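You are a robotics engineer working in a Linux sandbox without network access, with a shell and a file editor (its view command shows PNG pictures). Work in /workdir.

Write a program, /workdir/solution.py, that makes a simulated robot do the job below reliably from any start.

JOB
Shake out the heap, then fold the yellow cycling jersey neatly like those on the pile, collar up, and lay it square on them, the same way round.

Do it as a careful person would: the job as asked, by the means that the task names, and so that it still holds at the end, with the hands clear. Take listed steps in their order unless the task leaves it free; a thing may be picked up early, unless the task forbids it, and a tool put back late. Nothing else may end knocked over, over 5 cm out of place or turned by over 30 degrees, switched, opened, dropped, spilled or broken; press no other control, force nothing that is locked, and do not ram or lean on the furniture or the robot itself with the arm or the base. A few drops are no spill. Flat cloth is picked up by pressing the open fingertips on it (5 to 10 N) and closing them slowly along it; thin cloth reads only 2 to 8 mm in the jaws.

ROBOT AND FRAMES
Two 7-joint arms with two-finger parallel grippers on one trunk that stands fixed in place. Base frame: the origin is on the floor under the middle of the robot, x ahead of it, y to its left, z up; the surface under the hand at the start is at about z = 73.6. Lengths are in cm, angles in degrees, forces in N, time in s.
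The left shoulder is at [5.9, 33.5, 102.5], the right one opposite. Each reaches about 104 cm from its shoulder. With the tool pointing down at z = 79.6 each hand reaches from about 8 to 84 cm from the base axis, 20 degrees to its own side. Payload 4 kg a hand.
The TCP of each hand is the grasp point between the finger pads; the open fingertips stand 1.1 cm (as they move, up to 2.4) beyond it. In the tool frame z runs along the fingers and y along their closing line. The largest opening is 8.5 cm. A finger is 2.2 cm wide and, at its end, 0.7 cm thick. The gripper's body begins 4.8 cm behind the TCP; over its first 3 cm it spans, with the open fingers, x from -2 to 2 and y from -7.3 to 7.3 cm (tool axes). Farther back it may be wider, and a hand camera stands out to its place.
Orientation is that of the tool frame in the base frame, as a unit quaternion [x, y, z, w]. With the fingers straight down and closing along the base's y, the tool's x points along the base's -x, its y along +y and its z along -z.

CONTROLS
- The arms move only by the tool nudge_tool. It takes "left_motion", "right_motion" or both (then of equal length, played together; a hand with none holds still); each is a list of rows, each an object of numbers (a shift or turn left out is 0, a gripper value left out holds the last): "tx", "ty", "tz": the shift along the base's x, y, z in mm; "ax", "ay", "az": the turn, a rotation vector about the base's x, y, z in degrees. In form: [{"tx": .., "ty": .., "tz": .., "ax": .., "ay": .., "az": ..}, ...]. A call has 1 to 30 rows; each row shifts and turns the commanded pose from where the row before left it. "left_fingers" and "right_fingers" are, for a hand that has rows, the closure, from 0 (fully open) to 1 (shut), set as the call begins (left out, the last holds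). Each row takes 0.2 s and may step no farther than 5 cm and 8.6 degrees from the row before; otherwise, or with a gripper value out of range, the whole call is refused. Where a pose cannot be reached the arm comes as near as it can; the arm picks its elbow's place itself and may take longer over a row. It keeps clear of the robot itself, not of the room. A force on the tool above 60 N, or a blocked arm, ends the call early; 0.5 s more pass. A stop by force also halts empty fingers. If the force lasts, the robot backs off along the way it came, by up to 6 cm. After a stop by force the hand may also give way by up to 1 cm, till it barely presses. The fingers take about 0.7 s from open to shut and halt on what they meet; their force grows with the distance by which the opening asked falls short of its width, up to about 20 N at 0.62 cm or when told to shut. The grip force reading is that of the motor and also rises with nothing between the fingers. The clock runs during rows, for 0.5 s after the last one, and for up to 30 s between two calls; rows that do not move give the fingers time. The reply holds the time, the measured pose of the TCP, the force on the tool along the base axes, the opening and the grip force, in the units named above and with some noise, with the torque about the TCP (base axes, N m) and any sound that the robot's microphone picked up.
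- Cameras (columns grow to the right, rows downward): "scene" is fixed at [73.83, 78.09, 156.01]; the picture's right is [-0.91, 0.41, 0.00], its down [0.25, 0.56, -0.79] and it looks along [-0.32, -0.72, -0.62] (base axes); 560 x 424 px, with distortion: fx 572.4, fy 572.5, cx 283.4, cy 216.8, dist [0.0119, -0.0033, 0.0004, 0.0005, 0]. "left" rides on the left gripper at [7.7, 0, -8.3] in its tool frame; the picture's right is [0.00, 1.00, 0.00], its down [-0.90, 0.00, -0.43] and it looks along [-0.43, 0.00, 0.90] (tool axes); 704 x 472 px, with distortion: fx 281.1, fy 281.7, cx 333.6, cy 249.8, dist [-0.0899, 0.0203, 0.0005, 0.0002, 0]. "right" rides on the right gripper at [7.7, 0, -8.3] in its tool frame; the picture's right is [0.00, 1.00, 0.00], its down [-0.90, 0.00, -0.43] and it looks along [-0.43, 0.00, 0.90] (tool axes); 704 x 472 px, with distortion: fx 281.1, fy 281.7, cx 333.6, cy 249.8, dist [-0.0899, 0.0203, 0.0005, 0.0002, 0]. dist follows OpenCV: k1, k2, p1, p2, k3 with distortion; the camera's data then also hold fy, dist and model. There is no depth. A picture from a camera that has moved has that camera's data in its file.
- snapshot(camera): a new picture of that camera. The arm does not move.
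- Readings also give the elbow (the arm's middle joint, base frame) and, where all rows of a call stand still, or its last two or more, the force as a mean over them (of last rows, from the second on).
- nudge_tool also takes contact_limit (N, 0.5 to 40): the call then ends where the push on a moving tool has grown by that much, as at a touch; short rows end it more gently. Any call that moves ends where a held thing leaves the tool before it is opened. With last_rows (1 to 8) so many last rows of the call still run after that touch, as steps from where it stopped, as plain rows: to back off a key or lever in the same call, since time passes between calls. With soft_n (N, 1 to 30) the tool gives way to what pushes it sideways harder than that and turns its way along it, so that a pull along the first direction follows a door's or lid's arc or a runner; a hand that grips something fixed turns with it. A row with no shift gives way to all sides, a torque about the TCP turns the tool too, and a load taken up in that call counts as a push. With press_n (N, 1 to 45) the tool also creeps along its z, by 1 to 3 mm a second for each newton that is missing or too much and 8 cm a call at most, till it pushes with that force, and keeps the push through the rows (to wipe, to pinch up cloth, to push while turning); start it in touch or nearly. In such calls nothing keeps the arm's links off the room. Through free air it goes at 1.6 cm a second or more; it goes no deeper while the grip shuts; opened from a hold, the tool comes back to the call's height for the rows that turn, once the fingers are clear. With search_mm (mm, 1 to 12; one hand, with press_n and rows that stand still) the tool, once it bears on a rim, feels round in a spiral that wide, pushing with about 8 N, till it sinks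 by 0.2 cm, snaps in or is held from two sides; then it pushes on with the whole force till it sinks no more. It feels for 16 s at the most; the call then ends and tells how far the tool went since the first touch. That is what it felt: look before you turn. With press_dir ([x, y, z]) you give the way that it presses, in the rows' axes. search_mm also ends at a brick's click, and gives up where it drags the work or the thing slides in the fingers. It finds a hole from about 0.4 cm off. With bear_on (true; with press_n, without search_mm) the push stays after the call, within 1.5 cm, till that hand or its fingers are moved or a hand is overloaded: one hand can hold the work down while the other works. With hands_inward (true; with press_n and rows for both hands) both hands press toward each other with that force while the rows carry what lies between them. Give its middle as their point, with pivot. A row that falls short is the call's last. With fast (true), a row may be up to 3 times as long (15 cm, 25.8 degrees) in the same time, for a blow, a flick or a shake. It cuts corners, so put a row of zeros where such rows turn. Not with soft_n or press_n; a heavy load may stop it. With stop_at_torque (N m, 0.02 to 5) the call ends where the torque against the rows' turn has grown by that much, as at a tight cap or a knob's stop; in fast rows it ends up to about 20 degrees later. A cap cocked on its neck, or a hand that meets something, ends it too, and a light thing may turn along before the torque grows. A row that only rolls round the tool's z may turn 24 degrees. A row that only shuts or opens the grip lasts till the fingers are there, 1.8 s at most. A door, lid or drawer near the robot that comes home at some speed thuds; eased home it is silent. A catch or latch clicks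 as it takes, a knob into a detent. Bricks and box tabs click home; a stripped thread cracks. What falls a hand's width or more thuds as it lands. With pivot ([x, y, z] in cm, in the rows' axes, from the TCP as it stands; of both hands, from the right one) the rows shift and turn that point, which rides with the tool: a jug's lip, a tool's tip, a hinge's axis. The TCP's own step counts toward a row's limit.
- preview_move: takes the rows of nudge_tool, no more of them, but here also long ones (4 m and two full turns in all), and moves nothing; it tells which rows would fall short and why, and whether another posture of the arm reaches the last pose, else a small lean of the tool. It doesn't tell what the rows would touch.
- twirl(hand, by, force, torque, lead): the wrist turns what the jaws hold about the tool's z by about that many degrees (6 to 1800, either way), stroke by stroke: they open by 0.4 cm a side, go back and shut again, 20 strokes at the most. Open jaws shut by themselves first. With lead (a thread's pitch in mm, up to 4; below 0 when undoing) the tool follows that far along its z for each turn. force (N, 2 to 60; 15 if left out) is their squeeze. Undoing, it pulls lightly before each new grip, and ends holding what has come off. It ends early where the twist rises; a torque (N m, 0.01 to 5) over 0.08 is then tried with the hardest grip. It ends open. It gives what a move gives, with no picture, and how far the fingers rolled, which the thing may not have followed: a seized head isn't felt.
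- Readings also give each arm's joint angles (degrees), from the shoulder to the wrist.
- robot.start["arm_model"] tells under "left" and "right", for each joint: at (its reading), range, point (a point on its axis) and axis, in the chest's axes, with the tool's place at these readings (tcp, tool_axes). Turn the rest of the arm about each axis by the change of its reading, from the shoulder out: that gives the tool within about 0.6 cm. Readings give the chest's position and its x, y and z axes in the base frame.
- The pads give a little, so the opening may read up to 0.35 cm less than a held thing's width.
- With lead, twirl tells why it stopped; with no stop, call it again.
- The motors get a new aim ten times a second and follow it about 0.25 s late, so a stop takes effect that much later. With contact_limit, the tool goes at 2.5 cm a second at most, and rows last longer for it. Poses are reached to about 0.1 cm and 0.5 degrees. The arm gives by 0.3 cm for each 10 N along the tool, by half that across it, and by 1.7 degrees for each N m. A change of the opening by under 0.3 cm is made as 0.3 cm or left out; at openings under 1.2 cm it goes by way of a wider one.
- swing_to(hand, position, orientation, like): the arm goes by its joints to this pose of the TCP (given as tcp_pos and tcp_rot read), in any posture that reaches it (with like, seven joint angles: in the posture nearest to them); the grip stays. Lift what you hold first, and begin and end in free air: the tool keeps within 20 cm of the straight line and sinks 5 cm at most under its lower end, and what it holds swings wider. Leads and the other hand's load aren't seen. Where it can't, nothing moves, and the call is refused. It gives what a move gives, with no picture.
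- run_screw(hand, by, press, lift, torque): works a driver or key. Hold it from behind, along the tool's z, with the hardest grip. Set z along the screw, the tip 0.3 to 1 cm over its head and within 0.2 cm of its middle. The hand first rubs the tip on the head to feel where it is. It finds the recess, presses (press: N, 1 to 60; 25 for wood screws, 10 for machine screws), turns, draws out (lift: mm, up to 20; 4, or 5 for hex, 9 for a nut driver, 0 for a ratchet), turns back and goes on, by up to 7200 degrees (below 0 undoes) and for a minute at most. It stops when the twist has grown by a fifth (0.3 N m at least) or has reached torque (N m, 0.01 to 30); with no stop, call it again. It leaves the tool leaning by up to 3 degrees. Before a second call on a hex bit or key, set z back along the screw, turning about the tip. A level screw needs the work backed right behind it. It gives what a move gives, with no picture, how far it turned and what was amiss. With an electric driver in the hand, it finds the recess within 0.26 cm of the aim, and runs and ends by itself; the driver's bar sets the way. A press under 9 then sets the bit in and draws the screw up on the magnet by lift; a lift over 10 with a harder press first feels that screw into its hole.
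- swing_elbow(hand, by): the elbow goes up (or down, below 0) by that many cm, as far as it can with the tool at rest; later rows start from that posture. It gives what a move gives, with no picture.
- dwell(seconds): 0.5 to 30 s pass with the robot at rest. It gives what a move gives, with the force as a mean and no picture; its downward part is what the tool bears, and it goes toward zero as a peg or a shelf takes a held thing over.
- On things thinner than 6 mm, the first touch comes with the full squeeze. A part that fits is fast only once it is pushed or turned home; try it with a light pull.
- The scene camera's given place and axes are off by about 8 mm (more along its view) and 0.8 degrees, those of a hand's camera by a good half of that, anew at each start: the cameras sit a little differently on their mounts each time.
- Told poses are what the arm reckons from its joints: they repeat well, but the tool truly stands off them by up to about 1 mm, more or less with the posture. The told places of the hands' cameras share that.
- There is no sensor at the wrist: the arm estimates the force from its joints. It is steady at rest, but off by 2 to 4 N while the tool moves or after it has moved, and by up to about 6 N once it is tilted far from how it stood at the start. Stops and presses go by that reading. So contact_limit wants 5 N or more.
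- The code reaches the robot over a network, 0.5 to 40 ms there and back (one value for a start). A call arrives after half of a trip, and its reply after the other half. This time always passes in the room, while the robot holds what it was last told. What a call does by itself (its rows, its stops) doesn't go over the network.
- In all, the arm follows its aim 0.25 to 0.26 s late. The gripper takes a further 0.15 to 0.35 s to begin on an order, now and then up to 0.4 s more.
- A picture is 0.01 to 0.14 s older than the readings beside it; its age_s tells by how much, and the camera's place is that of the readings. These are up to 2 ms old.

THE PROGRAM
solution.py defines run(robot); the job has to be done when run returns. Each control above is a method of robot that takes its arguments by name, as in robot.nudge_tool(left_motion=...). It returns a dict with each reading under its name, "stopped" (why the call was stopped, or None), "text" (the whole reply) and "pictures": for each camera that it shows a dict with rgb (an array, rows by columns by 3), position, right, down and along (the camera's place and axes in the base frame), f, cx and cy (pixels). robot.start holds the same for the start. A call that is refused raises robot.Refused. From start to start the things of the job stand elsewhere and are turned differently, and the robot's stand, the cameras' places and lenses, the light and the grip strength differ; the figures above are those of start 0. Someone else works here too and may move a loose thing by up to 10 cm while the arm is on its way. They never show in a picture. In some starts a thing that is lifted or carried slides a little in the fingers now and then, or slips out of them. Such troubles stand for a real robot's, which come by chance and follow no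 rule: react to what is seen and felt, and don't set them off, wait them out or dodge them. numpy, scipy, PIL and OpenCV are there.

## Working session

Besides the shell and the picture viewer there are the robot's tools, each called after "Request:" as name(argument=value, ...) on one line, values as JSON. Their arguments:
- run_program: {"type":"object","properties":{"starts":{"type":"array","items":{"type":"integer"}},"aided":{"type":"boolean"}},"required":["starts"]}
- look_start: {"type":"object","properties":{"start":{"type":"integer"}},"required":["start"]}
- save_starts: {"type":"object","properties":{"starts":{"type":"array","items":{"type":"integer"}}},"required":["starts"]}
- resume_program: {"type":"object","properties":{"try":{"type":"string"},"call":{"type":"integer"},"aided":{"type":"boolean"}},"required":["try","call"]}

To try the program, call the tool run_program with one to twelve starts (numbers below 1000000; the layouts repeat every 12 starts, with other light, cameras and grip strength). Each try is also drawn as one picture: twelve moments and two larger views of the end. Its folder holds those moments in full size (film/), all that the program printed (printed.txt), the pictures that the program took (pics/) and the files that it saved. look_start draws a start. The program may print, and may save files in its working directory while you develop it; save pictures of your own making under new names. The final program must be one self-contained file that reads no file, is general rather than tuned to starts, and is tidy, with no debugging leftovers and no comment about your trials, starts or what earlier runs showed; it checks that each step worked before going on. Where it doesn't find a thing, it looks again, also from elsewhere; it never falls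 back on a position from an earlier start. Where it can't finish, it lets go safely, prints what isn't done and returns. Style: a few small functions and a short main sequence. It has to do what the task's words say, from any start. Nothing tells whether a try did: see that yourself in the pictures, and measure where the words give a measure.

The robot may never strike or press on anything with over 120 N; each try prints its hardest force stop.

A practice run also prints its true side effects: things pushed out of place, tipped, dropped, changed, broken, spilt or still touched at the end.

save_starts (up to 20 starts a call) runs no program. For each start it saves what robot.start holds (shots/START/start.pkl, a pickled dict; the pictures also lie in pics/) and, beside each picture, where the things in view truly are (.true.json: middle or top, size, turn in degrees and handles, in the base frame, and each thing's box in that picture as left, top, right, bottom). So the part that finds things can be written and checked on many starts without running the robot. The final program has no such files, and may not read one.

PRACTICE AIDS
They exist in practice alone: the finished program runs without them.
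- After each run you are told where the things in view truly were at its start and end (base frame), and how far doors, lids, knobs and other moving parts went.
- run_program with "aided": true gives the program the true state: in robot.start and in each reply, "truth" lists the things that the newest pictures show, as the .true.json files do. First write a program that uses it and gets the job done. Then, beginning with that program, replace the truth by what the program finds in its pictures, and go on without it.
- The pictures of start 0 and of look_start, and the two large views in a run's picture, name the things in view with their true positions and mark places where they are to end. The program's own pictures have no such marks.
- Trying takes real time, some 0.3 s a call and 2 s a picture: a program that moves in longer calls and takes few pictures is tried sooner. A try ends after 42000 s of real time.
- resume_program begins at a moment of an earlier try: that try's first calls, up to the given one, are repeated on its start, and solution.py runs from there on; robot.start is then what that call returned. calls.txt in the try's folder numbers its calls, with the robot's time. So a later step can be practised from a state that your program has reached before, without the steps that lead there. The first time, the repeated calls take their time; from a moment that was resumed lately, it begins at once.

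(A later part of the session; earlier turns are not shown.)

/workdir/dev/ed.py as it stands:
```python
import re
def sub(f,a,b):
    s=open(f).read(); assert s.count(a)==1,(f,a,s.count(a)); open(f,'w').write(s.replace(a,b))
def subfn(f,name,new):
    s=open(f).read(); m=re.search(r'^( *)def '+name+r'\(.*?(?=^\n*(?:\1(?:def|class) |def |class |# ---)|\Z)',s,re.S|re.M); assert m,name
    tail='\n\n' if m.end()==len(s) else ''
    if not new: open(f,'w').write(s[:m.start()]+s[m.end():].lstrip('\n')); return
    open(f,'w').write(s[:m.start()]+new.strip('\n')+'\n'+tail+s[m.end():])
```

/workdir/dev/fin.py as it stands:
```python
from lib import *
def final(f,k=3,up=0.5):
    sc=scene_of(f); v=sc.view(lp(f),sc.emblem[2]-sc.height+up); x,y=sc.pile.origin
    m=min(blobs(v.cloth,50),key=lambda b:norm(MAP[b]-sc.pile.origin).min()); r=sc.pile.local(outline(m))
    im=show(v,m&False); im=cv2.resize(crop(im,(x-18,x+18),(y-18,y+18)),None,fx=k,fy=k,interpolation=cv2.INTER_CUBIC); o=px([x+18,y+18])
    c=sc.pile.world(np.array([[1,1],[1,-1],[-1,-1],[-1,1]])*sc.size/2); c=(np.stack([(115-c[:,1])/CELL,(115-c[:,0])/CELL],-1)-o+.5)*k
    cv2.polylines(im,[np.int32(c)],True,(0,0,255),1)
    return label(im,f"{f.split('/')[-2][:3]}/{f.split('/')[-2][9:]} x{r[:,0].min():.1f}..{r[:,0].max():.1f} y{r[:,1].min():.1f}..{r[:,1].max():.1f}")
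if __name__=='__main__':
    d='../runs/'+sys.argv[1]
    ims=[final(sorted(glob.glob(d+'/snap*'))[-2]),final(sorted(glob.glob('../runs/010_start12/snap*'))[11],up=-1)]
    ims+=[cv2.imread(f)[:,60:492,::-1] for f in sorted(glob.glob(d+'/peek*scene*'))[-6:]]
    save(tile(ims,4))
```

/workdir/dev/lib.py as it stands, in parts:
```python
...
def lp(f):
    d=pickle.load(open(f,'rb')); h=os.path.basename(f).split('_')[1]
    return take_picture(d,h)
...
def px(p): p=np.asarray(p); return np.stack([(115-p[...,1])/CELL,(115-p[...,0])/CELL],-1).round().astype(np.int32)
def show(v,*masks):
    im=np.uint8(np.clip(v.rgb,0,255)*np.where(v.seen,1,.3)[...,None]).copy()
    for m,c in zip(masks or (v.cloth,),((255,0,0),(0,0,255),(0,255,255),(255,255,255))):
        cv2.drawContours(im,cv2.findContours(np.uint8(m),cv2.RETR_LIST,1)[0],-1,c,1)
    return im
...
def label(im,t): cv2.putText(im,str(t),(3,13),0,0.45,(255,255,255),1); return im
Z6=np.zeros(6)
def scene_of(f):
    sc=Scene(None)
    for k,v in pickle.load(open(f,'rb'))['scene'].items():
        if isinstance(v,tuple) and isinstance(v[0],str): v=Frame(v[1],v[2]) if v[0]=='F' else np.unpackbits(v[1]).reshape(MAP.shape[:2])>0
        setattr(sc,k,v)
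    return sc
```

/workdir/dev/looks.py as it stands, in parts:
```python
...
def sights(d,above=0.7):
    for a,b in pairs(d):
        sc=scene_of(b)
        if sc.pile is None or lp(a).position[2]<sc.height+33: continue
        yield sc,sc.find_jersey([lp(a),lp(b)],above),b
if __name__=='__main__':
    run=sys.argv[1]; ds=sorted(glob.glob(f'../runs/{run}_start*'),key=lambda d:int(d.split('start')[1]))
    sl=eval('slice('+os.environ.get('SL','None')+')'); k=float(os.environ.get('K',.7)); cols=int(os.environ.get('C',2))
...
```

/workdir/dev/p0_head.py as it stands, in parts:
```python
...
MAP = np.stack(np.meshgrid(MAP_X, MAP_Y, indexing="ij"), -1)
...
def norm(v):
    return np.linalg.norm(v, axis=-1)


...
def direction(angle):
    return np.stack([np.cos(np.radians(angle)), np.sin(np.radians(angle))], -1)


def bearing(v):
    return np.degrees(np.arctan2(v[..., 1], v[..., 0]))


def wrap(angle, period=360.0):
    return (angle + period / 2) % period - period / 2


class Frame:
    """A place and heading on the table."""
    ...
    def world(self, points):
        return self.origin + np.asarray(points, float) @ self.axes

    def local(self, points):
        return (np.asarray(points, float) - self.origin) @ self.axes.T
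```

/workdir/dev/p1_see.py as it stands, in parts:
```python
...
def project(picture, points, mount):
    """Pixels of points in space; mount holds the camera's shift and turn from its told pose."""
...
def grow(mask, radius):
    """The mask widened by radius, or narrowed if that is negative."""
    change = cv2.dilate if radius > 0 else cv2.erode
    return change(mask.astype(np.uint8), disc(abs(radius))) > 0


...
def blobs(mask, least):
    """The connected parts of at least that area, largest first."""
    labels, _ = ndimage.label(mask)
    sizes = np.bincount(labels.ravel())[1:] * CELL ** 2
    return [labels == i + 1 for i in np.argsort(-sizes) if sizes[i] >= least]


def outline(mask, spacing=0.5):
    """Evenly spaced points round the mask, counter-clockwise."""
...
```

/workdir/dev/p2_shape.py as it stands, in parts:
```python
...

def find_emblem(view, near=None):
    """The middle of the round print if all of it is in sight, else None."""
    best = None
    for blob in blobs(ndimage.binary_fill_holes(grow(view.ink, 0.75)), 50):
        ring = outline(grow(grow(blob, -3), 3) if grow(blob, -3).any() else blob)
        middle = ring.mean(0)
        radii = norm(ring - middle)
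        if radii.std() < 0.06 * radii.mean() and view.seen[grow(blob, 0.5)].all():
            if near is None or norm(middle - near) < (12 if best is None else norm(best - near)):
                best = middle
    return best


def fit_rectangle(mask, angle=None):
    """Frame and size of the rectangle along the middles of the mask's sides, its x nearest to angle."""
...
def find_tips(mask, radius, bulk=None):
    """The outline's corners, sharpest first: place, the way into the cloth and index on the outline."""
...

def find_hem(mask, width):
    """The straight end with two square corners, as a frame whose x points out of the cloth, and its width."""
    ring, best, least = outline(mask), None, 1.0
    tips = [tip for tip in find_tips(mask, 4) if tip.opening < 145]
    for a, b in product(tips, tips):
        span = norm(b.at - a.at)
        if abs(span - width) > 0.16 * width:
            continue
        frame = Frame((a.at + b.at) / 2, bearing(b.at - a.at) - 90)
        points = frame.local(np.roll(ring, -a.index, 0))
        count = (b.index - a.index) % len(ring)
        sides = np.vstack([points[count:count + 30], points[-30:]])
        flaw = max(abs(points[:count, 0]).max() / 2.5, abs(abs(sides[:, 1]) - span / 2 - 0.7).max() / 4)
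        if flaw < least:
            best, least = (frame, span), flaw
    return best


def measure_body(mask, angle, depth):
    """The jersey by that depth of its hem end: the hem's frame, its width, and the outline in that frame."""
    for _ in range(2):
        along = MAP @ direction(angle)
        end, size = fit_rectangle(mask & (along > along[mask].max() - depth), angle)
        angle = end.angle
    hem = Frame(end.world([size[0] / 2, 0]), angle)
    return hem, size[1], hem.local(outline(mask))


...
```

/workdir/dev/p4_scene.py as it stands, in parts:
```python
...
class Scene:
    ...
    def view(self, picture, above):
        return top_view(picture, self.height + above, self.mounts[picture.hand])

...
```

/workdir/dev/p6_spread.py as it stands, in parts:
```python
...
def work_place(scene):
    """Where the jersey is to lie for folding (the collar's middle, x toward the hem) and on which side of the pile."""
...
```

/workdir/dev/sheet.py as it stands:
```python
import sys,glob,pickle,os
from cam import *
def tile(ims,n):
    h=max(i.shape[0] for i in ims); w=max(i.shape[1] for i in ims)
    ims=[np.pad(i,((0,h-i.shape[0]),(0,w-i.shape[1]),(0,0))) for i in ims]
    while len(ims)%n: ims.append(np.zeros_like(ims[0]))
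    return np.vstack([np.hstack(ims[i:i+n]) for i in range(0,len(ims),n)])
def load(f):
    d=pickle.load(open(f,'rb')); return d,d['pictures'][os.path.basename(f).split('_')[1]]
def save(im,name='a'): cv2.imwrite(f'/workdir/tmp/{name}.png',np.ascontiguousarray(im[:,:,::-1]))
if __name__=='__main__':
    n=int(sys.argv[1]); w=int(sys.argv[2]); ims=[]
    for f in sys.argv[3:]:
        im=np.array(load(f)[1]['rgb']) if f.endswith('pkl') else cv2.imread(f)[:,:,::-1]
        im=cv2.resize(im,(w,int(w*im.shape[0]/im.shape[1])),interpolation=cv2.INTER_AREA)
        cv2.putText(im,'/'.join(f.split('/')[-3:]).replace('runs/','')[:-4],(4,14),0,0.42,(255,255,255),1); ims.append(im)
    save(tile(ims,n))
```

View /workdir/tmp/a.png

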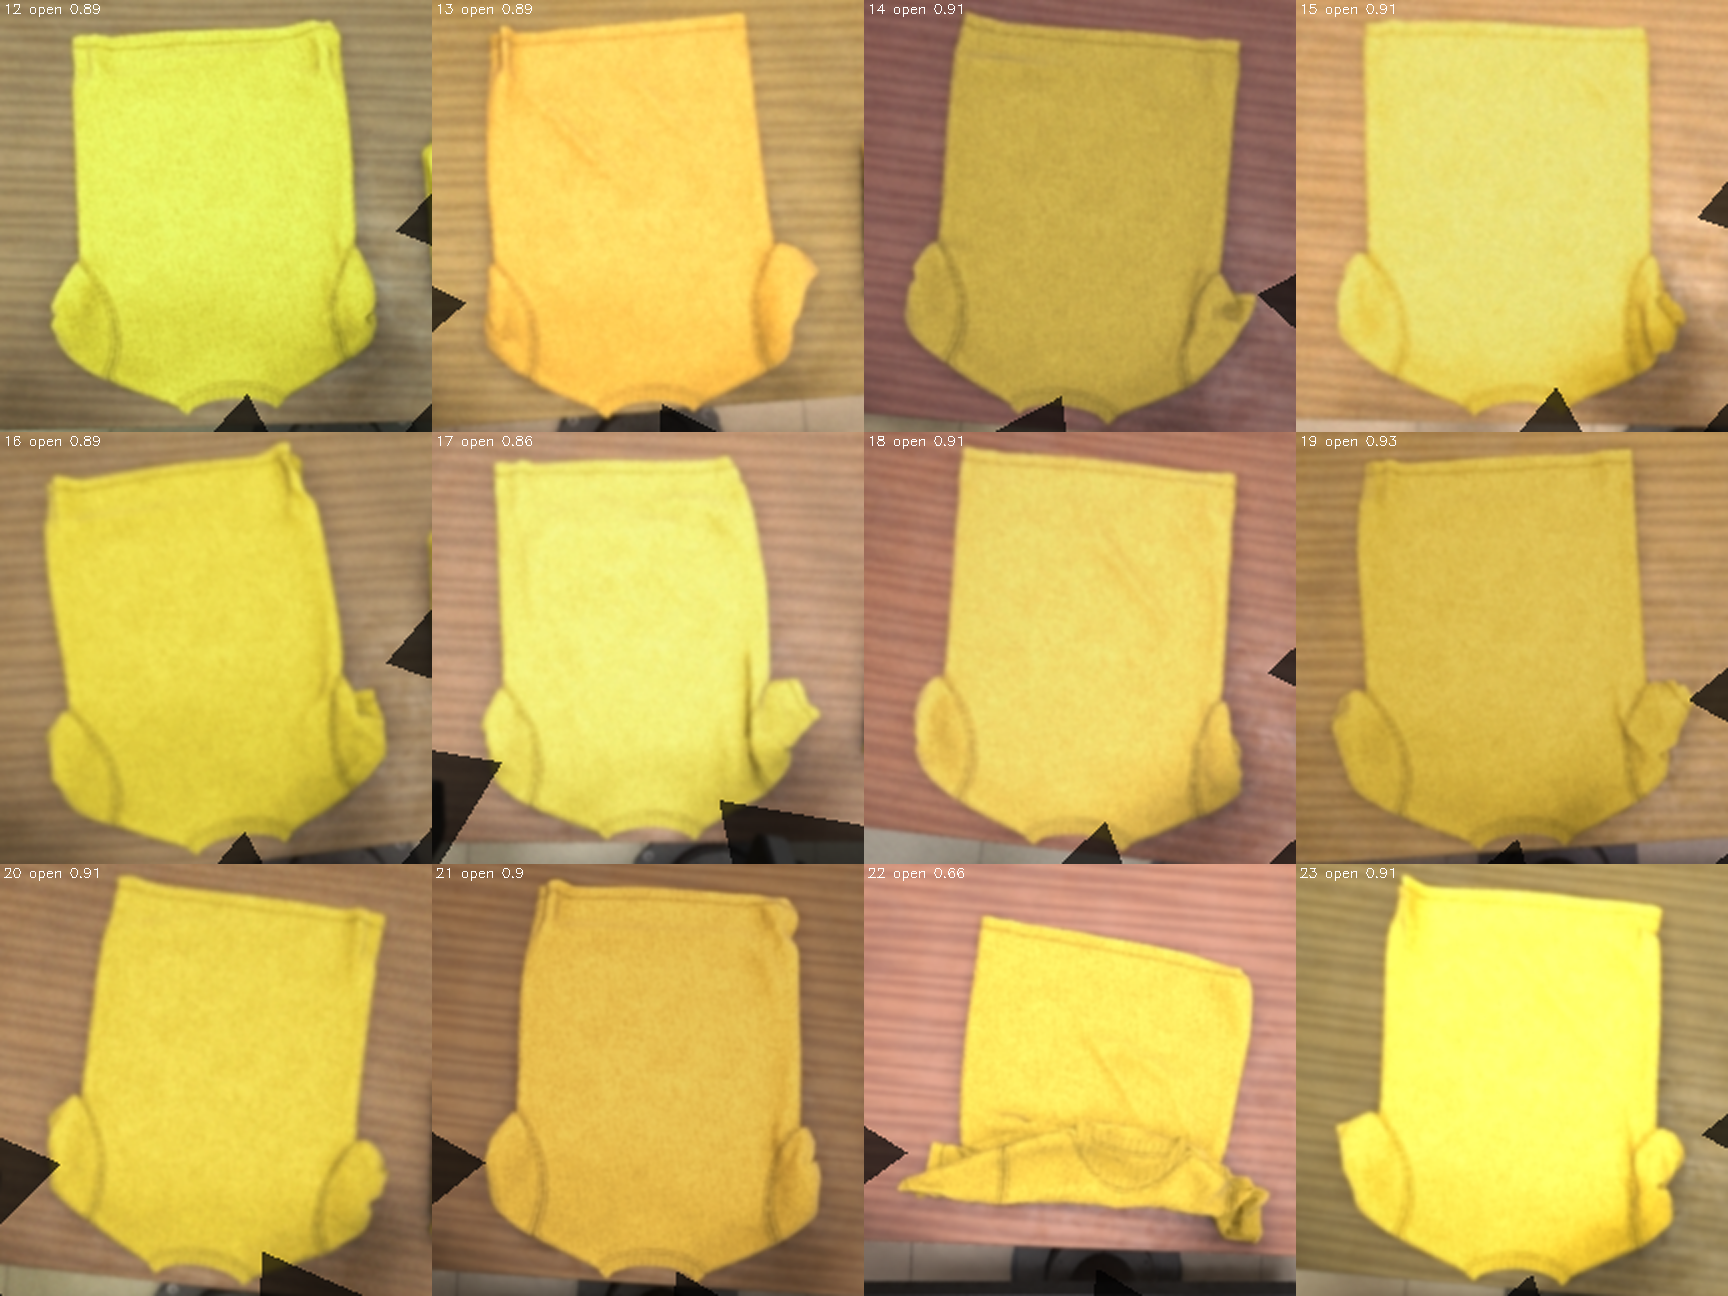

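```bash
cd /workdir/dev; for s in 14 15 18 19 20; do echo "== $s"; grep -B7 -A8 -m1 REFUSED ../runs/010_start$s/log.txt | grep -v snap | cut -c1-200; done
```

```text
== 14
> fold_in_half (after #139)
> plan (after #139)
   cost 134 {'left': [90.6, 4.7], 'right': [87.8, -5.9]}
  #140 [3940s t=321.3] swing_to {'hand': 'left'}  
      left: [89.31, 5.6, 88.21] w=8.52 F=[-1.5, -1.4, -0.3] q=[13, 63, -1, 48, -29, 28, 40]
  REFUSED swing_to right [87. -6. 88.] it found no way there; nothing moved
  #141 [3943s t=326.0] swing_to {'hand': 'left'}  
      left: [39.99, 32.0, 130.01] w=8.52 F=[0.4, -1.2, -1.1] q=[6, 0, 4, 60, 0, 108, -2]
  #142 [3945s t=329.2] swing_to {'hand': 'right'}  
      right: [40.02, -32.03, 129.98] w=8.52 F=[1.5, -0.1, 1.6] q=[12, 0, 10, 60, 0, 108, -2]
  #143 [3947s t=333.2] swing_to {'hand': 'right'}  
      right: [86.54, -5.98, 88.28] w=8.52 F=[-1.1, -0.5, 1.7] q=[22, 63, 1, 42, 12, 42, -21]
  REFUSED swing_to left [89.  6. 88.] it found no way there; nothing moved
  #144 [3950s t=336.9] nudge_tool {'left_motion': 15, 'right_motion': 15}  
== 15
> stack (after #159)
> plan (after #159)
   cost 193 {'left': [81.4, 37.5], 'right': [83.5, 28.4]}
  #160 [4351s t=387.9] swing_to {'hand': 'right'}  
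      right: [82.09, 27.12, 88.35] w=8.53 F=[0.2, -0.8, 1.1] q=[36, 77, -4, 24, -7, 25, 13]
  REFUSED swing_to left [81. 37. 89.] it found no way there; nothing moved
  #161 [4354s t=391.0] swing_to {'hand': 'left'}  
      left: [40.02, 32.0, 129.98] w=8.53 F=[1.0, 0.3, -1.4] q=[2, 1, 0, 60, 0, 108, -2]
  #162 [4357s t=395.9] swing_to {'hand': 'right'}  
      right: [39.97, -32.01, 130.06] w=8.53 F=[1.9, -0.1, -0.6] q=[5, 0, 4, 60, 0, 108, -2]
  #163 [4359s t=399.2] swing_to {'hand': 'left'}  
      left: [80.79, 37.45, 88.61] w=8.53 F=[0.6, 0.2, 0.0] q=[-3, 59, 1, 42, 0, 64, 1]
  REFUSED swing_to right [82. 27. 88.] it found no way there; nothing moved
  #164 [4361s t=403.5] nudge_tool {'left_motion': 18, 'right_motion': 18}  
== 18
> fold_side (after #99)
> plan (after #99)
   cost 94 {'left': [81.7, 31.4], 'right': [47.3, 36.1]}
  #100 [3152s t=259.1] swing_to {'hand': 'left'}  
      left: [81.19, 30.83, 88.12] w=8.48 F=[-0.2, -0.4, -1.1] q=[9, 62, 3, 36, 14, 70, -56]
  REFUSED swing_to right [47. 35. 88.] it found no way there; nothing moved
  #101 [3154s t=262.6] swing_to {'hand': 'left'}  
      left: [39.98, 31.98, 130.0] w=8.48 F=[1.3, -1.0, -0.2] q=[0, 0, -2, 60, 0, 108, -2]
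  #102 [3156s t=265.8] swing_to {'hand': 'right'}  
      right: [40.01, -32.01, 130.06] w=8.51 F=[0.8, 0.0, -1.5] q=[16, 0, 15, 60, 0, 108, -2]
  #103 [3158s t=269.2] swing_to {'hand': 'right'}  
      right: [47.04, 35.19, 88.14] w=8.51 F=[1.5, -1.0, -0.9] q=[55, 60, -3, 43, -6, 53, 22]
  REFUSED swing_to left [81. 31. 88.] it found no way there; nothing moved
  #104 [3162s t=274.7] nudge_tool {'left_motion': 13, 'right_motion': 13}  
== 19
> fold_side (after #124)
> plan (after #124)
   cost 24 {'right': [69.3, -13.3], 'left': [34.9, -18.4]}
  #125 [3557s t=291.0] swing_to {'hand': 'right'}  
      right: [69.1, -13.36, 89.24] w=8.51 F=[-1.9, 0.5, -0.5] q=[18, 52, 0, 53, 1, 70, -16]
  REFUSED swing_to left [ 35. -18.  89.] it found no way there; nothing moved
  #126 [3559s t=293.6] swing_to {'hand': 'left'}  
      left: [40.0, 32.06, 129.97] w=8.51 F=[3.1, 0.4, -0.6] q=[6, 0, 5, 60, 0, 108, -1]
  #127 [3560s t=296.6] swing_to {'hand': 'right'}  
      right: [39.9, -32.04, 130.03] w=8.51 F=[0.1, 0.8, 0.6] q=[4, 0, 2, 60, 0, 108, -2]
  #128 [3563s t=300.2] swing_to {'hand': 'left'}  
      left: [34.98, -18.36, 89.23] w=8.51 F=[2.4, 1.7, 0.8] q=[58, 47, -1, 64, -4, 72, -60]
  REFUSED swing_to right [ 69. -13.  89.] it found no way there; nothing moved
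  #129 [3565s t=303.6] nudge_tool {'right_motion': 12, 'left_motion': 12}  
== 20
> fold_side (after #100)
> plan (after #100)
   cost 54 {'left': [75.8, 24.5], 'right': [42.1, 31.3]}
  #101 [3186s t=256.3] swing_to {'hand': 'left'}  
      left: [75.81, 24.52, 87.24] w=8.47 F=[0.3, 1.4, 0.9] q=[7, 67, -1, 24, 1, 89, 91]
  REFUSED swing_to right [42. 30. 88.] it found no way there; nothing moved
  #102 [3189s t=261.7] swing_to {'hand': 'left'}  
      left: [39.99, 32.0, 129.96] w=8.47 F=[0.4, 1.7, 1.8] q=[6, 0, 4, 60, 0, 108, -1]
  #103 [3191s t=264.9] swing_to {'hand': 'right'}  
      right: [40.01, -32.01, 129.99] w=8.47 F=[1.2, -1.0, -0.1] q=[15, 0, 14, 60, 0, 108, -1]
  #104 [3193s t=268.4] swing_to {'hand': 'right'}  
      right: [41.98, 30.56, 87.56] w=8.47 F=[1.2, -1.0, 1.6] q=[56, 54, -2, 56, -9, 52, 29]
  REFUSED swing_to left [76. 24. 87.] it found no way there; nothing moved
  #105 [3196s t=272.1] nudge_tool {'left_motion': 13, 'right_motion': 13}  
```

```bash
cd /workdir/dev; python3 - <<'E'
import pickle,glob,json
for s in range(12,24):
    prev=None
    for f in sorted(glob.glob(f'../runs/010_start{s}/snap*')):
        t=pickle.load(open(f,'rb')).get('truth') or []
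        p=[(x['centre'],x['yaw'],x['size']) for x in t if x['name'].startswith('folded')]
        if len(p)==2 and p!=prev: print(s,f[-15:],p); prev=p
E
grep -B12 -A6 "STOP" ../runs/010_start20/log.txt | cut -c1-220 | tail -22
```

```text
12 ap014_left_.pkl [([50.5, -21.5, 76.7], -86.0, [21.5, 24.4, 2.1]), ([51.4, -20.9, 74.6], -89.0, [21.5, 24.4, 2.1])]
12 ap162_left_.pkl [([51.4, -20.9, 74.6], -89.0, [21.5, 24.4, 2.1]), ([50.5, -21.5, 76.7], -86.0, [21.5, 24.4, 2.1])]
12 p185_right_.pkl [([50.5, -21.5, 76.7], -86.0, [21.5, 24.4, 2.1]), ([51.4, -20.9, 74.6], -89.0, [21.5, 24.4, 2.1])]
13 ap014_left_.pkl [([49.8, -29.1, 77.1], -90.0, [21.5, 24.4, 2.1]), ([50.7, -29.0, 75.0], -92.0, [21.5, 24.4, 2.1])]
14 ap014_left_.pkl [([62.6, -40.8, 77.1], -95.0, [21.5, 24.4, 2.1]), ([63.5, -40.5, 75.0], -98.0, [21.5, 24.4, 2.1])]
14 ap145_left_.pkl [([63.5, -40.5, 75.0], -98.0, [21.5, 24.4, 2.1]), ([62.6, -40.8, 77.1], -95.0, [21.5, 24.4, 2.1])]
14 ap168_left_.pkl [([62.6, -40.8, 77.1], -95.0, [21.5, 24.4, 2.1]), ([63.5, -40.5, 75.0], -98.0, [21.5, 24.4, 2.1])]
14 p191_right_.pkl [([65.9, -41.0, 77.1], -101.0, [21.5, 24.4, 2.1]), ([66.7, -41.2, 75.0], -103.0, [21.5, 24.4, 2.1])]
15 ap014_left_.pkl [([48.0, -8.3, 77.3], -94.0, [21.5, 24.4, 2.1]), ([48.9, -8.3, 75.2], -96.0, [21.5, 24.4, 2.1])]
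15 p189_right_.pkl [([48.0, -8.4, 77.3], -94.0, [21.5, 24.4, 2.1]), ([48.9, -8.3, 75.2], -96.0, [21.5, 24.4, 2.1])]
16 ap014_left_.pkl [([54.5, -20.7, 76.5], -89.0, [21.5, 24.4, 2.1]), ([55.4, -20.8, 74.4], -91.0, [21.5, 24.4, 2.1])]
16 ap171_left_.pkl [([55.4, -20.8, 74.4], -91.0, [21.5, 24.4, 2.1]), ([54.5, -20.7, 76.5], -89.0, [21.5, 24.4, 2.1])]
16 p194_right_.pkl [([54.5, -20.7, 76.5], -89.0, [21.5, 24.4, 2.1]), ([55.4, -20.8, 74.4], -91.0, [21.5, 24.4, 2.1])]
17 ap014_left_.pkl [([48.3, -15.5, 77.8], -98.0, [21.5, 24.4, 2.1]), ([49.3, -15.9, 75.7], -100.0, [21.5, 24.4, 2.1])]
17 ap160_left_.pkl [([49.3, -15.9, 75.7], -100.0, [21.5, 24.4, 2.1]), ([48.3, -15.5, 77.8], -98.0, [21.5, 24.4, 2.1])]
17 p183_right_.pkl [([48.3, -15.5, 77.8], -98.0, [21.5, 24.4, 2.1]), ([49.3, -15.9, 75.7], -100.0, [21.5, 24.4, 2.1])]
18 ap014_left_.pkl [([54.1, -21.9, 76.8], -107.0, [21.5, 24.4, 2.1]), ([55.0, -22.4, 74.7], -109.0, [21.5, 24.4, 2.1])]
18 ap142_left_.pkl [([55.0, -22.4, 74.7], -109.0, [21.5, 24.4, 2.1]), ([54.1, -21.9, 76.8], -107.0, [21.5, 24.4, 2.1])]
18 ap165_left_.pkl [([54.1, -21.9, 76.8], -107.0, [21.5, 24.4, 2.1]), ([55.0, -22.4, 74.7], -109.0, [21.5, 24.4, 2.1])]
19 ap015_left_.pkl [([44.7, -49.1, 78.0], -99.0, [21.5, 24.4, 2.1]), ([45.7, -49.3, 75.9], -102.0, [21.5, 24.4, 2.1])]
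20 ap014_left_.pkl [([43.0, -25.5, 76.1], -94.0, [21.5, 24.4, 2.1]), ([44.0, -25.0, 74.0], -97.0, [21.5, 24.4, 2.1])]
21 ap014_left_.pkl [([46.4, -30.0, 78.0], -101.0, [21.5, 24.4, 2.1]), ([47.4, -30.4, 76.0], -103.0, [21.5, 24.4, 2.1])]
21 ap175_left_.pkl [([47.4, -30.4, 76.0], -103.0, [21.5, 24.4, 2.1]), ([46.4, -30.0, 78.0], -101.0, [21.5, 24.4, 2.1])]
21 p198_right_.pkl [([46.4, -30.0, 78.0], -101.0, [21.5, 24.4, 2.1]), ([47.4, -30.4, 76.0], -103.0, [21.5, 24.4, 2.1])]
22 ap014_left_.pkl [([42.4, -32.1, 76.5], -99.0, [21.5, 24.4, 2.1]), ([43.3, -32.5, 74.4], -102.0, [21.5, 24.4, 2.1])]
23 ap014_left_.pkl [([46.3, -38.0, 78.1], -94.0, [21.5, 24.4, 2.1]), ([47.2, -37.7, 76.0], -97.0, [21.5, 24.4, 2.1])]
23 ap176_left_.pkl [([47.2, -37.7, 76.0], -97.0, [21.5, 24.4, 2.1]), ([46.3, -38.0, 78.1], -94.0, [21.5, 24.4, 2.1])]
      left: [55.03, 23.97, 91.73] w=8.5 F=[-1.5, 1.3, 0.3] q=[10, 32, -1, 87, 1, 60, 0]
  #10 [27s t=30.2] swing_to {'hand': 'right'}  
--
  #172 [4350s t=394.2] nudge_tool {'left_motion': 5, 'right_motion': 5, 'left_fingers': 0.4117647058823529, 'right_fingers': 0.4117647058823529}  
      left: [79.78, 13.34, 76.82] w=5.04 F=[-0.5, -0.5, 2.3] q=[14, 68, 0, 43, -2, 53, 8] 
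      right: [77.69, 3.53, 76.75] w=5.04 F=[2.6, -2.5, 1.7] q=[10, 67, -17, 72, -90, 13, 124]
  #173 [4381s t=395.6] nudge_tool {'left_motion': 4, 'right_motion': 4, 'press_n': 8.0}  
      left: [79.79, 13.35, 76.3] w=5.04 F=[-0.3, -1.1, 5.2] q=[14, 68, 0, 44, -2, 53, 8] 
      right: [77.65, 3.59, 76.33] w=5.04 F=[2.3, -2.7, 4.9] q=[10, 68, -18, 73, -93, 13, 127]
  #174 [4411s t=396.9] nudge_tool {'left_motion': 4, 'right_motion': 4, 'press_n': 8.0}  
      left: [79.79, 13.35, 76.19] w=5.08 F=[-1.3, -0.7, 7.2] q=[14, 68, 0, 44, -2, 52, 8] 
      right: [77.69, 3.6, 76.22] w=5.04 F=[3.2, -2.6, 7.8] q=[10, 68, -18, 72, -93, 13, 128]
  #175 [4555s t=402.4] nudge_tool {'left_motion': 1, 'right_motion': 1, 'press_n': 8.0, 'left_fingers': 1.0, 'right_fingers': 1.0}  
      left: [79.85, 12.84, 76.6] w=0.63 F=[-2.2, -3.7, 8.3] q=[14, 68, -1, 44, -2, 53, 8] 
      right: [77.59, 3.99, 76.29] w=0.38 F=[1.8, 0.3, 8.0] q=[10, 68, -18, 72, -92, 12, 127]
  #176 [4593s t=404.2] nudge_tool {'left_motion': 7, 'right_motion': 7} STOP stopped in row 5 (right hand): the held thing left the tool; the commanded pose is now the measured one 
      left: [73.88, 15.18, 87.35] w=0.59 F=[-1.1, 0.9, -0.4] q=[11, 53, -3, 57, -4, 57, 10] 
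      right: [71.63, 4.16, 86.58] w=0.0 F=[2.3, -1.3, 1.1] q=[18, 50, -8, 85, -79, 11, 102]
!  stack Setback('stopped in row 5 (right hand): the held thing left the tool; the commanded pose is now the measured one')
Traceback (most recent call last):
  File "solution.py", line 1003, in run
    try: _run(_P[0])
```

```bash
cd /workdir/dev; cat > t3.py <<'E'
from lib import *
ims=[]
for s in range(12,24):
    fs=sorted(glob.glob(f'../runs/010_start{s}/snap*')); sc=scene_of(fs[14])
    T=pickle.load(open(fs[9],'rb'))['truth']; t=max([x for x in T if x['name'].startswith('folded')],key=lambda x:x['centre'][2])
    print(s,'truth in my pile frame',sc.pile.local(t['centre'][:2]).round(2),'ang',round(wrap(t['yaw']+90-sc.pile.angle),1),'top',round(sc.emblem[2]-t['foot_top_z'][1],2),'table',round(sc.height-t['foot_top_z'][1]+4.2,2),sc.size.round(1),'emb',sc.pile.local(sc.emblem[:2]).round(1), [(x['name'],x.get('centre')) for x in pickle.load(open(fs[0],'rb'))['truth'] if 'jersey' not in x['name']])
    v=[sc.view(lp(f),0) for f in fs[:2]]
    im=np.where((v[0].seen&(MAP[...,1]>0)|~v[1].seen)[...,None],show(v[0],sc.free),show(v[1],sc.free))
    pl,side=work_place(sc)
    for q in ([17,-21*side],[17,side*(-21+2.3*sc.size[0]+15)],[0,0],[48,0]): cv2.circle(im,tuple(px(pl.world(q)).tolist()),5,(0,0,255),-1)
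    ims.append(label(cv2.resize(im,None,fx=.7,fy=.7,interpolation=cv2.INTER_AREA),s))
save(tile(ims,3))
E
python3 t3.py
```

```text
12 truth in my pile frame [0.09 0.21] ang 1.9 top -0.47 table 0.02 [22.7 20.4] emb [-5.   0.5] []
13 truth in my pile frame [0.04 0.12] ang 0.6 top -0.57 table -0.03 [22.5 20.4] emb [-5.1  0.6] []
14 truth in my pile frame [0.13 0.2 ] ang 1.1 top -0.59 table 0.03 [23.3 21. ] emb [-5.1  0.5] []
15 truth in my pile frame [0.09 0.23] ang 0.6 top -0.61 table -0.01 [23.3 21. ] emb [-5.1  0.7] []
16 truth in my pile frame [0.09 0.16] ang 1.5 top -0.53 table -0.01 [23.  20.7] emb [-5.1  0.5] []
17 truth in my pile frame [0.08 0.21] ang 1.1 top -0.43 table 0.06 [22.4 20.3] emb [-4.9  0.6] []
18 truth in my pile frame [-0.08  0.34] ang 1.1 top -0.49 table 0.08 [22.9 20.7] emb [-5.1  0.6] []
19 truth in my pile frame [0.19 0.17] ang 1.1 top -0.82 table 0.04 [23.  20.8] emb [-5.   0.5] []
20 truth in my pile frame [0.07 0.13] ang 1.7 top -0.46 table 0.02 [22.4 20.2] emb [-4.9  0.5] []
21 truth in my pile frame [0.04 0.09] ang 0.8 top -0.5 table -0.03 [22.6 20.4] emb [-5.   0.5] []
22 truth in my pile frame [0.07 0.07] ang 1.1 top -0.31 table 0.05 [23.  20.8] emb [-5.1  0.5] []
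23 truth in my pile frame [0.05 0.25] ang 1.6 top -0.67 table -0.03 [23.  20.9] emb [-5.   0.6] []
```

View /workdir/tmp/a.png

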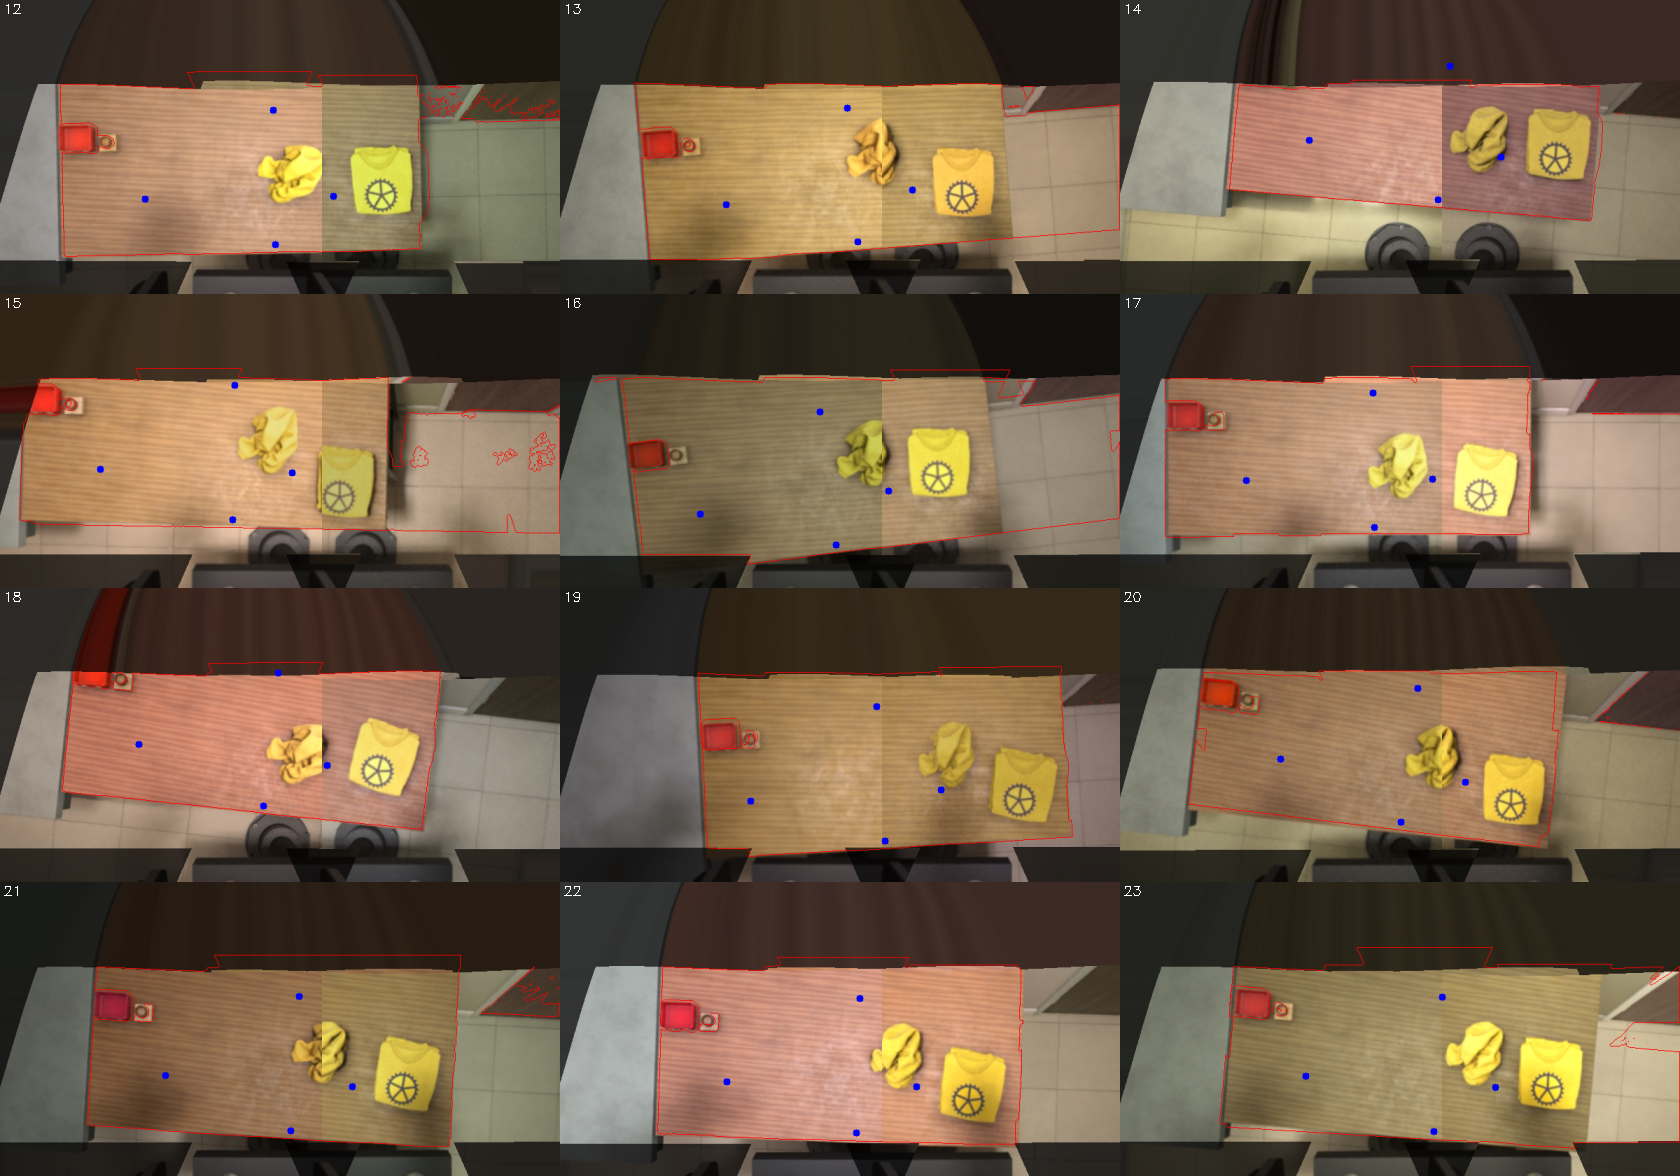

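```bash
cd /workdir/dev; cat > t4.py <<'E'
from lib import *
from fin import final
ims=[]
for s in (16,20):
    fs=sorted(glob.glob(f'../runs/010_start{s}/snap*')); sc=scene_of(fs[14])
    for f in (fs[9],fs[8],fs[5]):
        p=lp(f); c=project(p,np.r_[sc.pile.origin,sc.height+4],Z6)
        ims.append(cv2.resize(cv2.getRectSubPix(p.rgb,(240,240),tuple(c.tolist())),(560,560),interpolation=cv2.INTER_CUBIC))
save(tile(ims,3))
E
python3 t4.py
```

```text
(no output)
```

View /workdir/tmp/a.png

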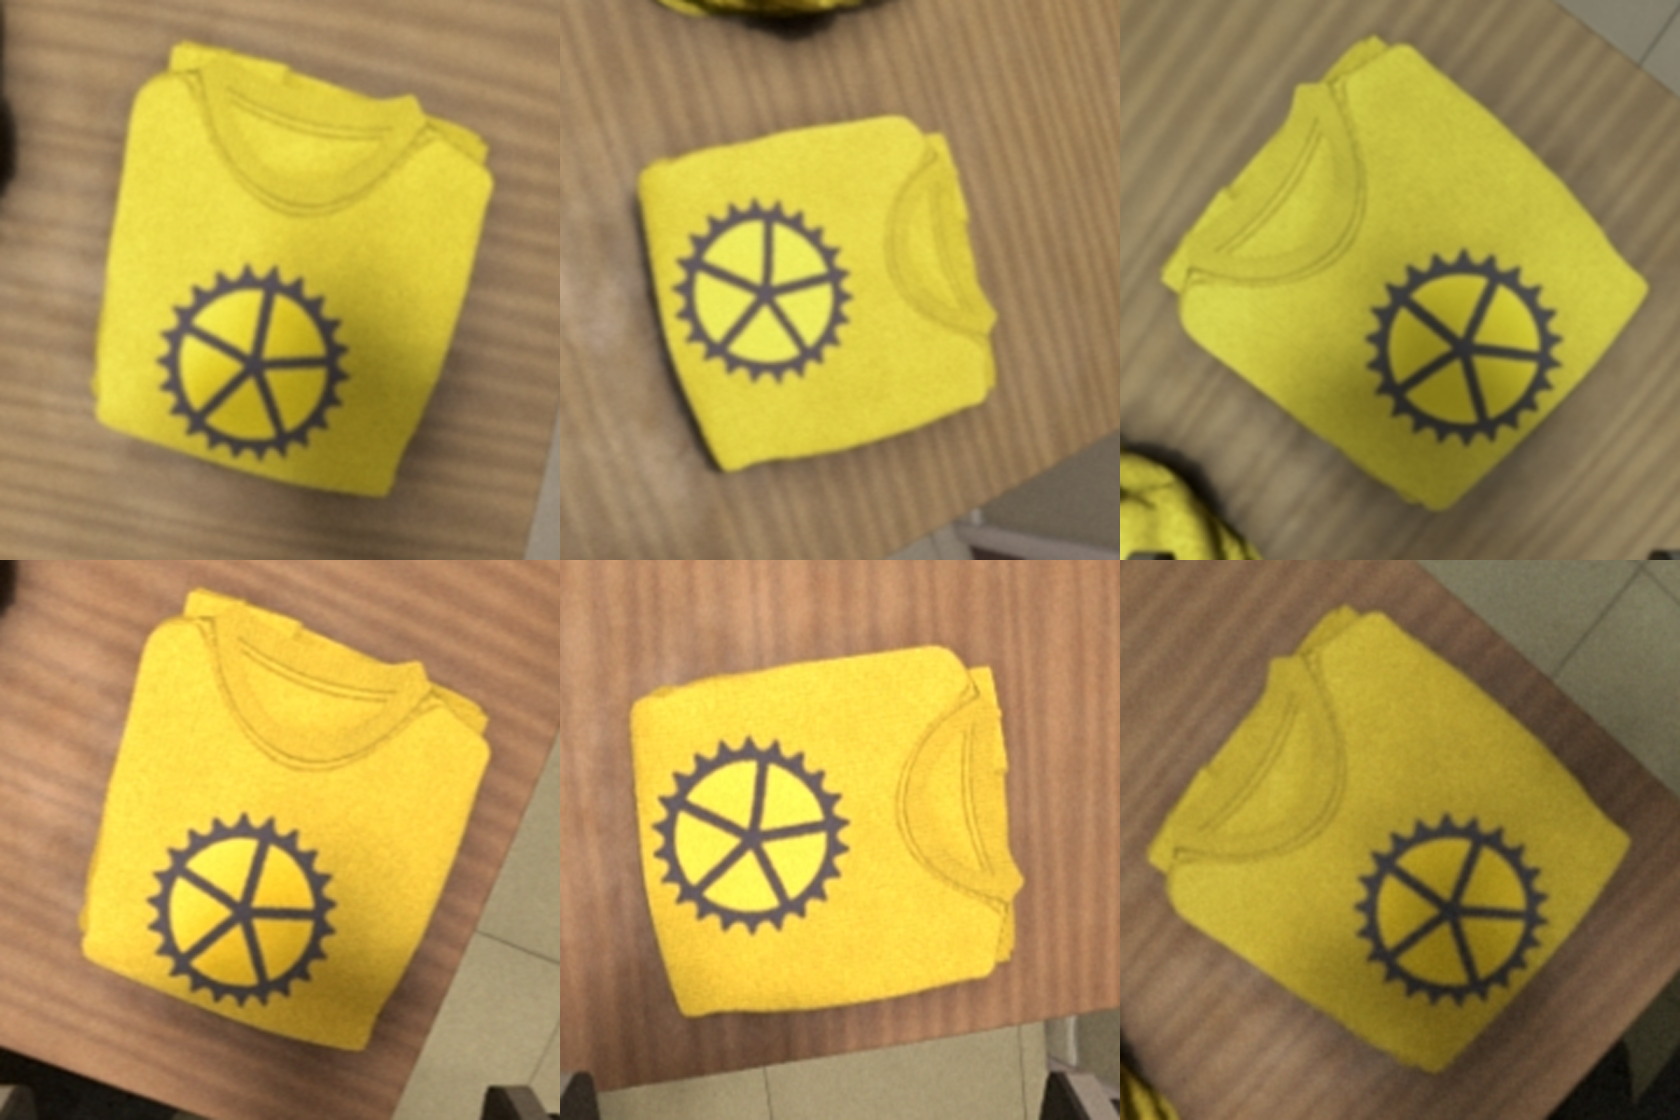

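```bash
cd /workdir/dev; mkdir -p bak13; cp p*.py hook.py bak13/; python3 - <<'E'
from ed import *
# ---- shapes
subfn('p2_shape.py','find_emblem','''
def prints(ink):
    """The patches that a print covers."""
    return blobs(ndimage.binary_fill_holes(grow(ink, 0.75)), 50)


def find_print(ink, mask):
    """The middle of the print on that cloth, whole or not, or None."""
    return next((MAP[patch].mean(0) for patch in prints(ink & grow(mask, -0.5))), None)


def find_emblem(view, near=None):
    """The middle of the round print if all of it is in sight, else None."""
    best = None
    for patch in prints(view.ink):
        ring = outline(grow(grow(patch, -3), 3) if grow(patch, -3).any() else patch)
        middle = ring.mean(0)
        radii = norm(ring - middle)
        if radii.std() < 0.06 * radii.mean() and view.seen[grow(patch, 0.5)].all():
            if near is None or norm(middle - near) < (12 if best is None else norm(best - near)):
                best = middle
    return best
''')
subfn('p2_shape.py','find_hem','''
def find_hem(mask, width):
    """The straight end between two parallel sides, as a frame whose x points out of the cloth, or None."""
    ring, best, least = outline(mask), None, 1.0
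    tips = [tip for tip in find_tips(mask, 4) if tip.opening < 145]
    for a, b in product(tips, tips):
        span, count = norm(b.at - a.at), (b.index - a.index) % len(ring)
        if abs(span - width) > 0.17 * width or count > len(ring) - 60:
            continue
        frame = Frame((a.at + b.at) / 2, bearing(b.at - a.at) - 90)
        points = frame.local(np.roll(ring, -a.index, 0))
        left, right = points[count:count + 30, 1], points[:-31:-1, 1]
        flaw = max(abs(points[:count, 0]).max() / 2.5, abs(left - right - span - 1.5).max() / 6, abs(left + right).max() / 12)
        if flaw < least:
            best, least = frame, flaw
    return best
''')
subfn('p2_shape.py','measure_body','''
def rim(ring, axis, side, across):
    """The outline's last coordinate along an axis toward one side, where the other coordinate is `across`."""
    off = abs(ring[:, 1 - axis] - across)
    return side * (side * ring[off < off.min() + 0.75, axis]).max()


def measure_body(mask, angle, depth):
    """The jersey's frame (on the hem, in line with the neck), its outline in that frame and its length."""
    for _ in range(2):
        along = MAP @ direction(angle)
        end, size = fit_rectangle(mask & (along > along[mask].max() - depth), angle)
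        angle = end.angle
    ring = end.local(outline(mask))
    neck = np.mean([ring[np.argmin(ring[:, 0] + 100 * (side * (ring[:, 1] - neck_guess(ring)) < 0)), 1] for side in (1, -1)])
    hem = Frame(end.world([size[0] / 2, neck]), angle)
    return hem, hem.local(outline(mask)), size[0] / 2 - ring[:, 0].min()
''')
E
cat > t5.py <<'E'
from lib import *
from looks import sights
import pickle
out=[]
for run in ('007','010','011','013'):
  for d in sorted(glob.glob(f'../runs/{run}_start*')):
    try:
      for sc,si,f in sights(d):
        if si is None: continue
        t=[t for t in pickle.load(open(f,'rb')).get('truth',[]) if 'neck' in t]
        out.append(dict(f=f,mask=np.packbits(si.mask),ink=np.packbits(np.any([v.ink for v in si.views],0)),size=sc.size,edge=(sc.edge.origin,sc.edge.angle),t=t[0] if t else None))
    except Exception as e: print(d,repr(e))
pickle.dump(out,open('../tmp/masks.pkl','wb')); print(len(out))
E
time python3 t5.py
```

```text
159
real	1m28.883s
user	1m28.023s
sys	0m1.757s
```

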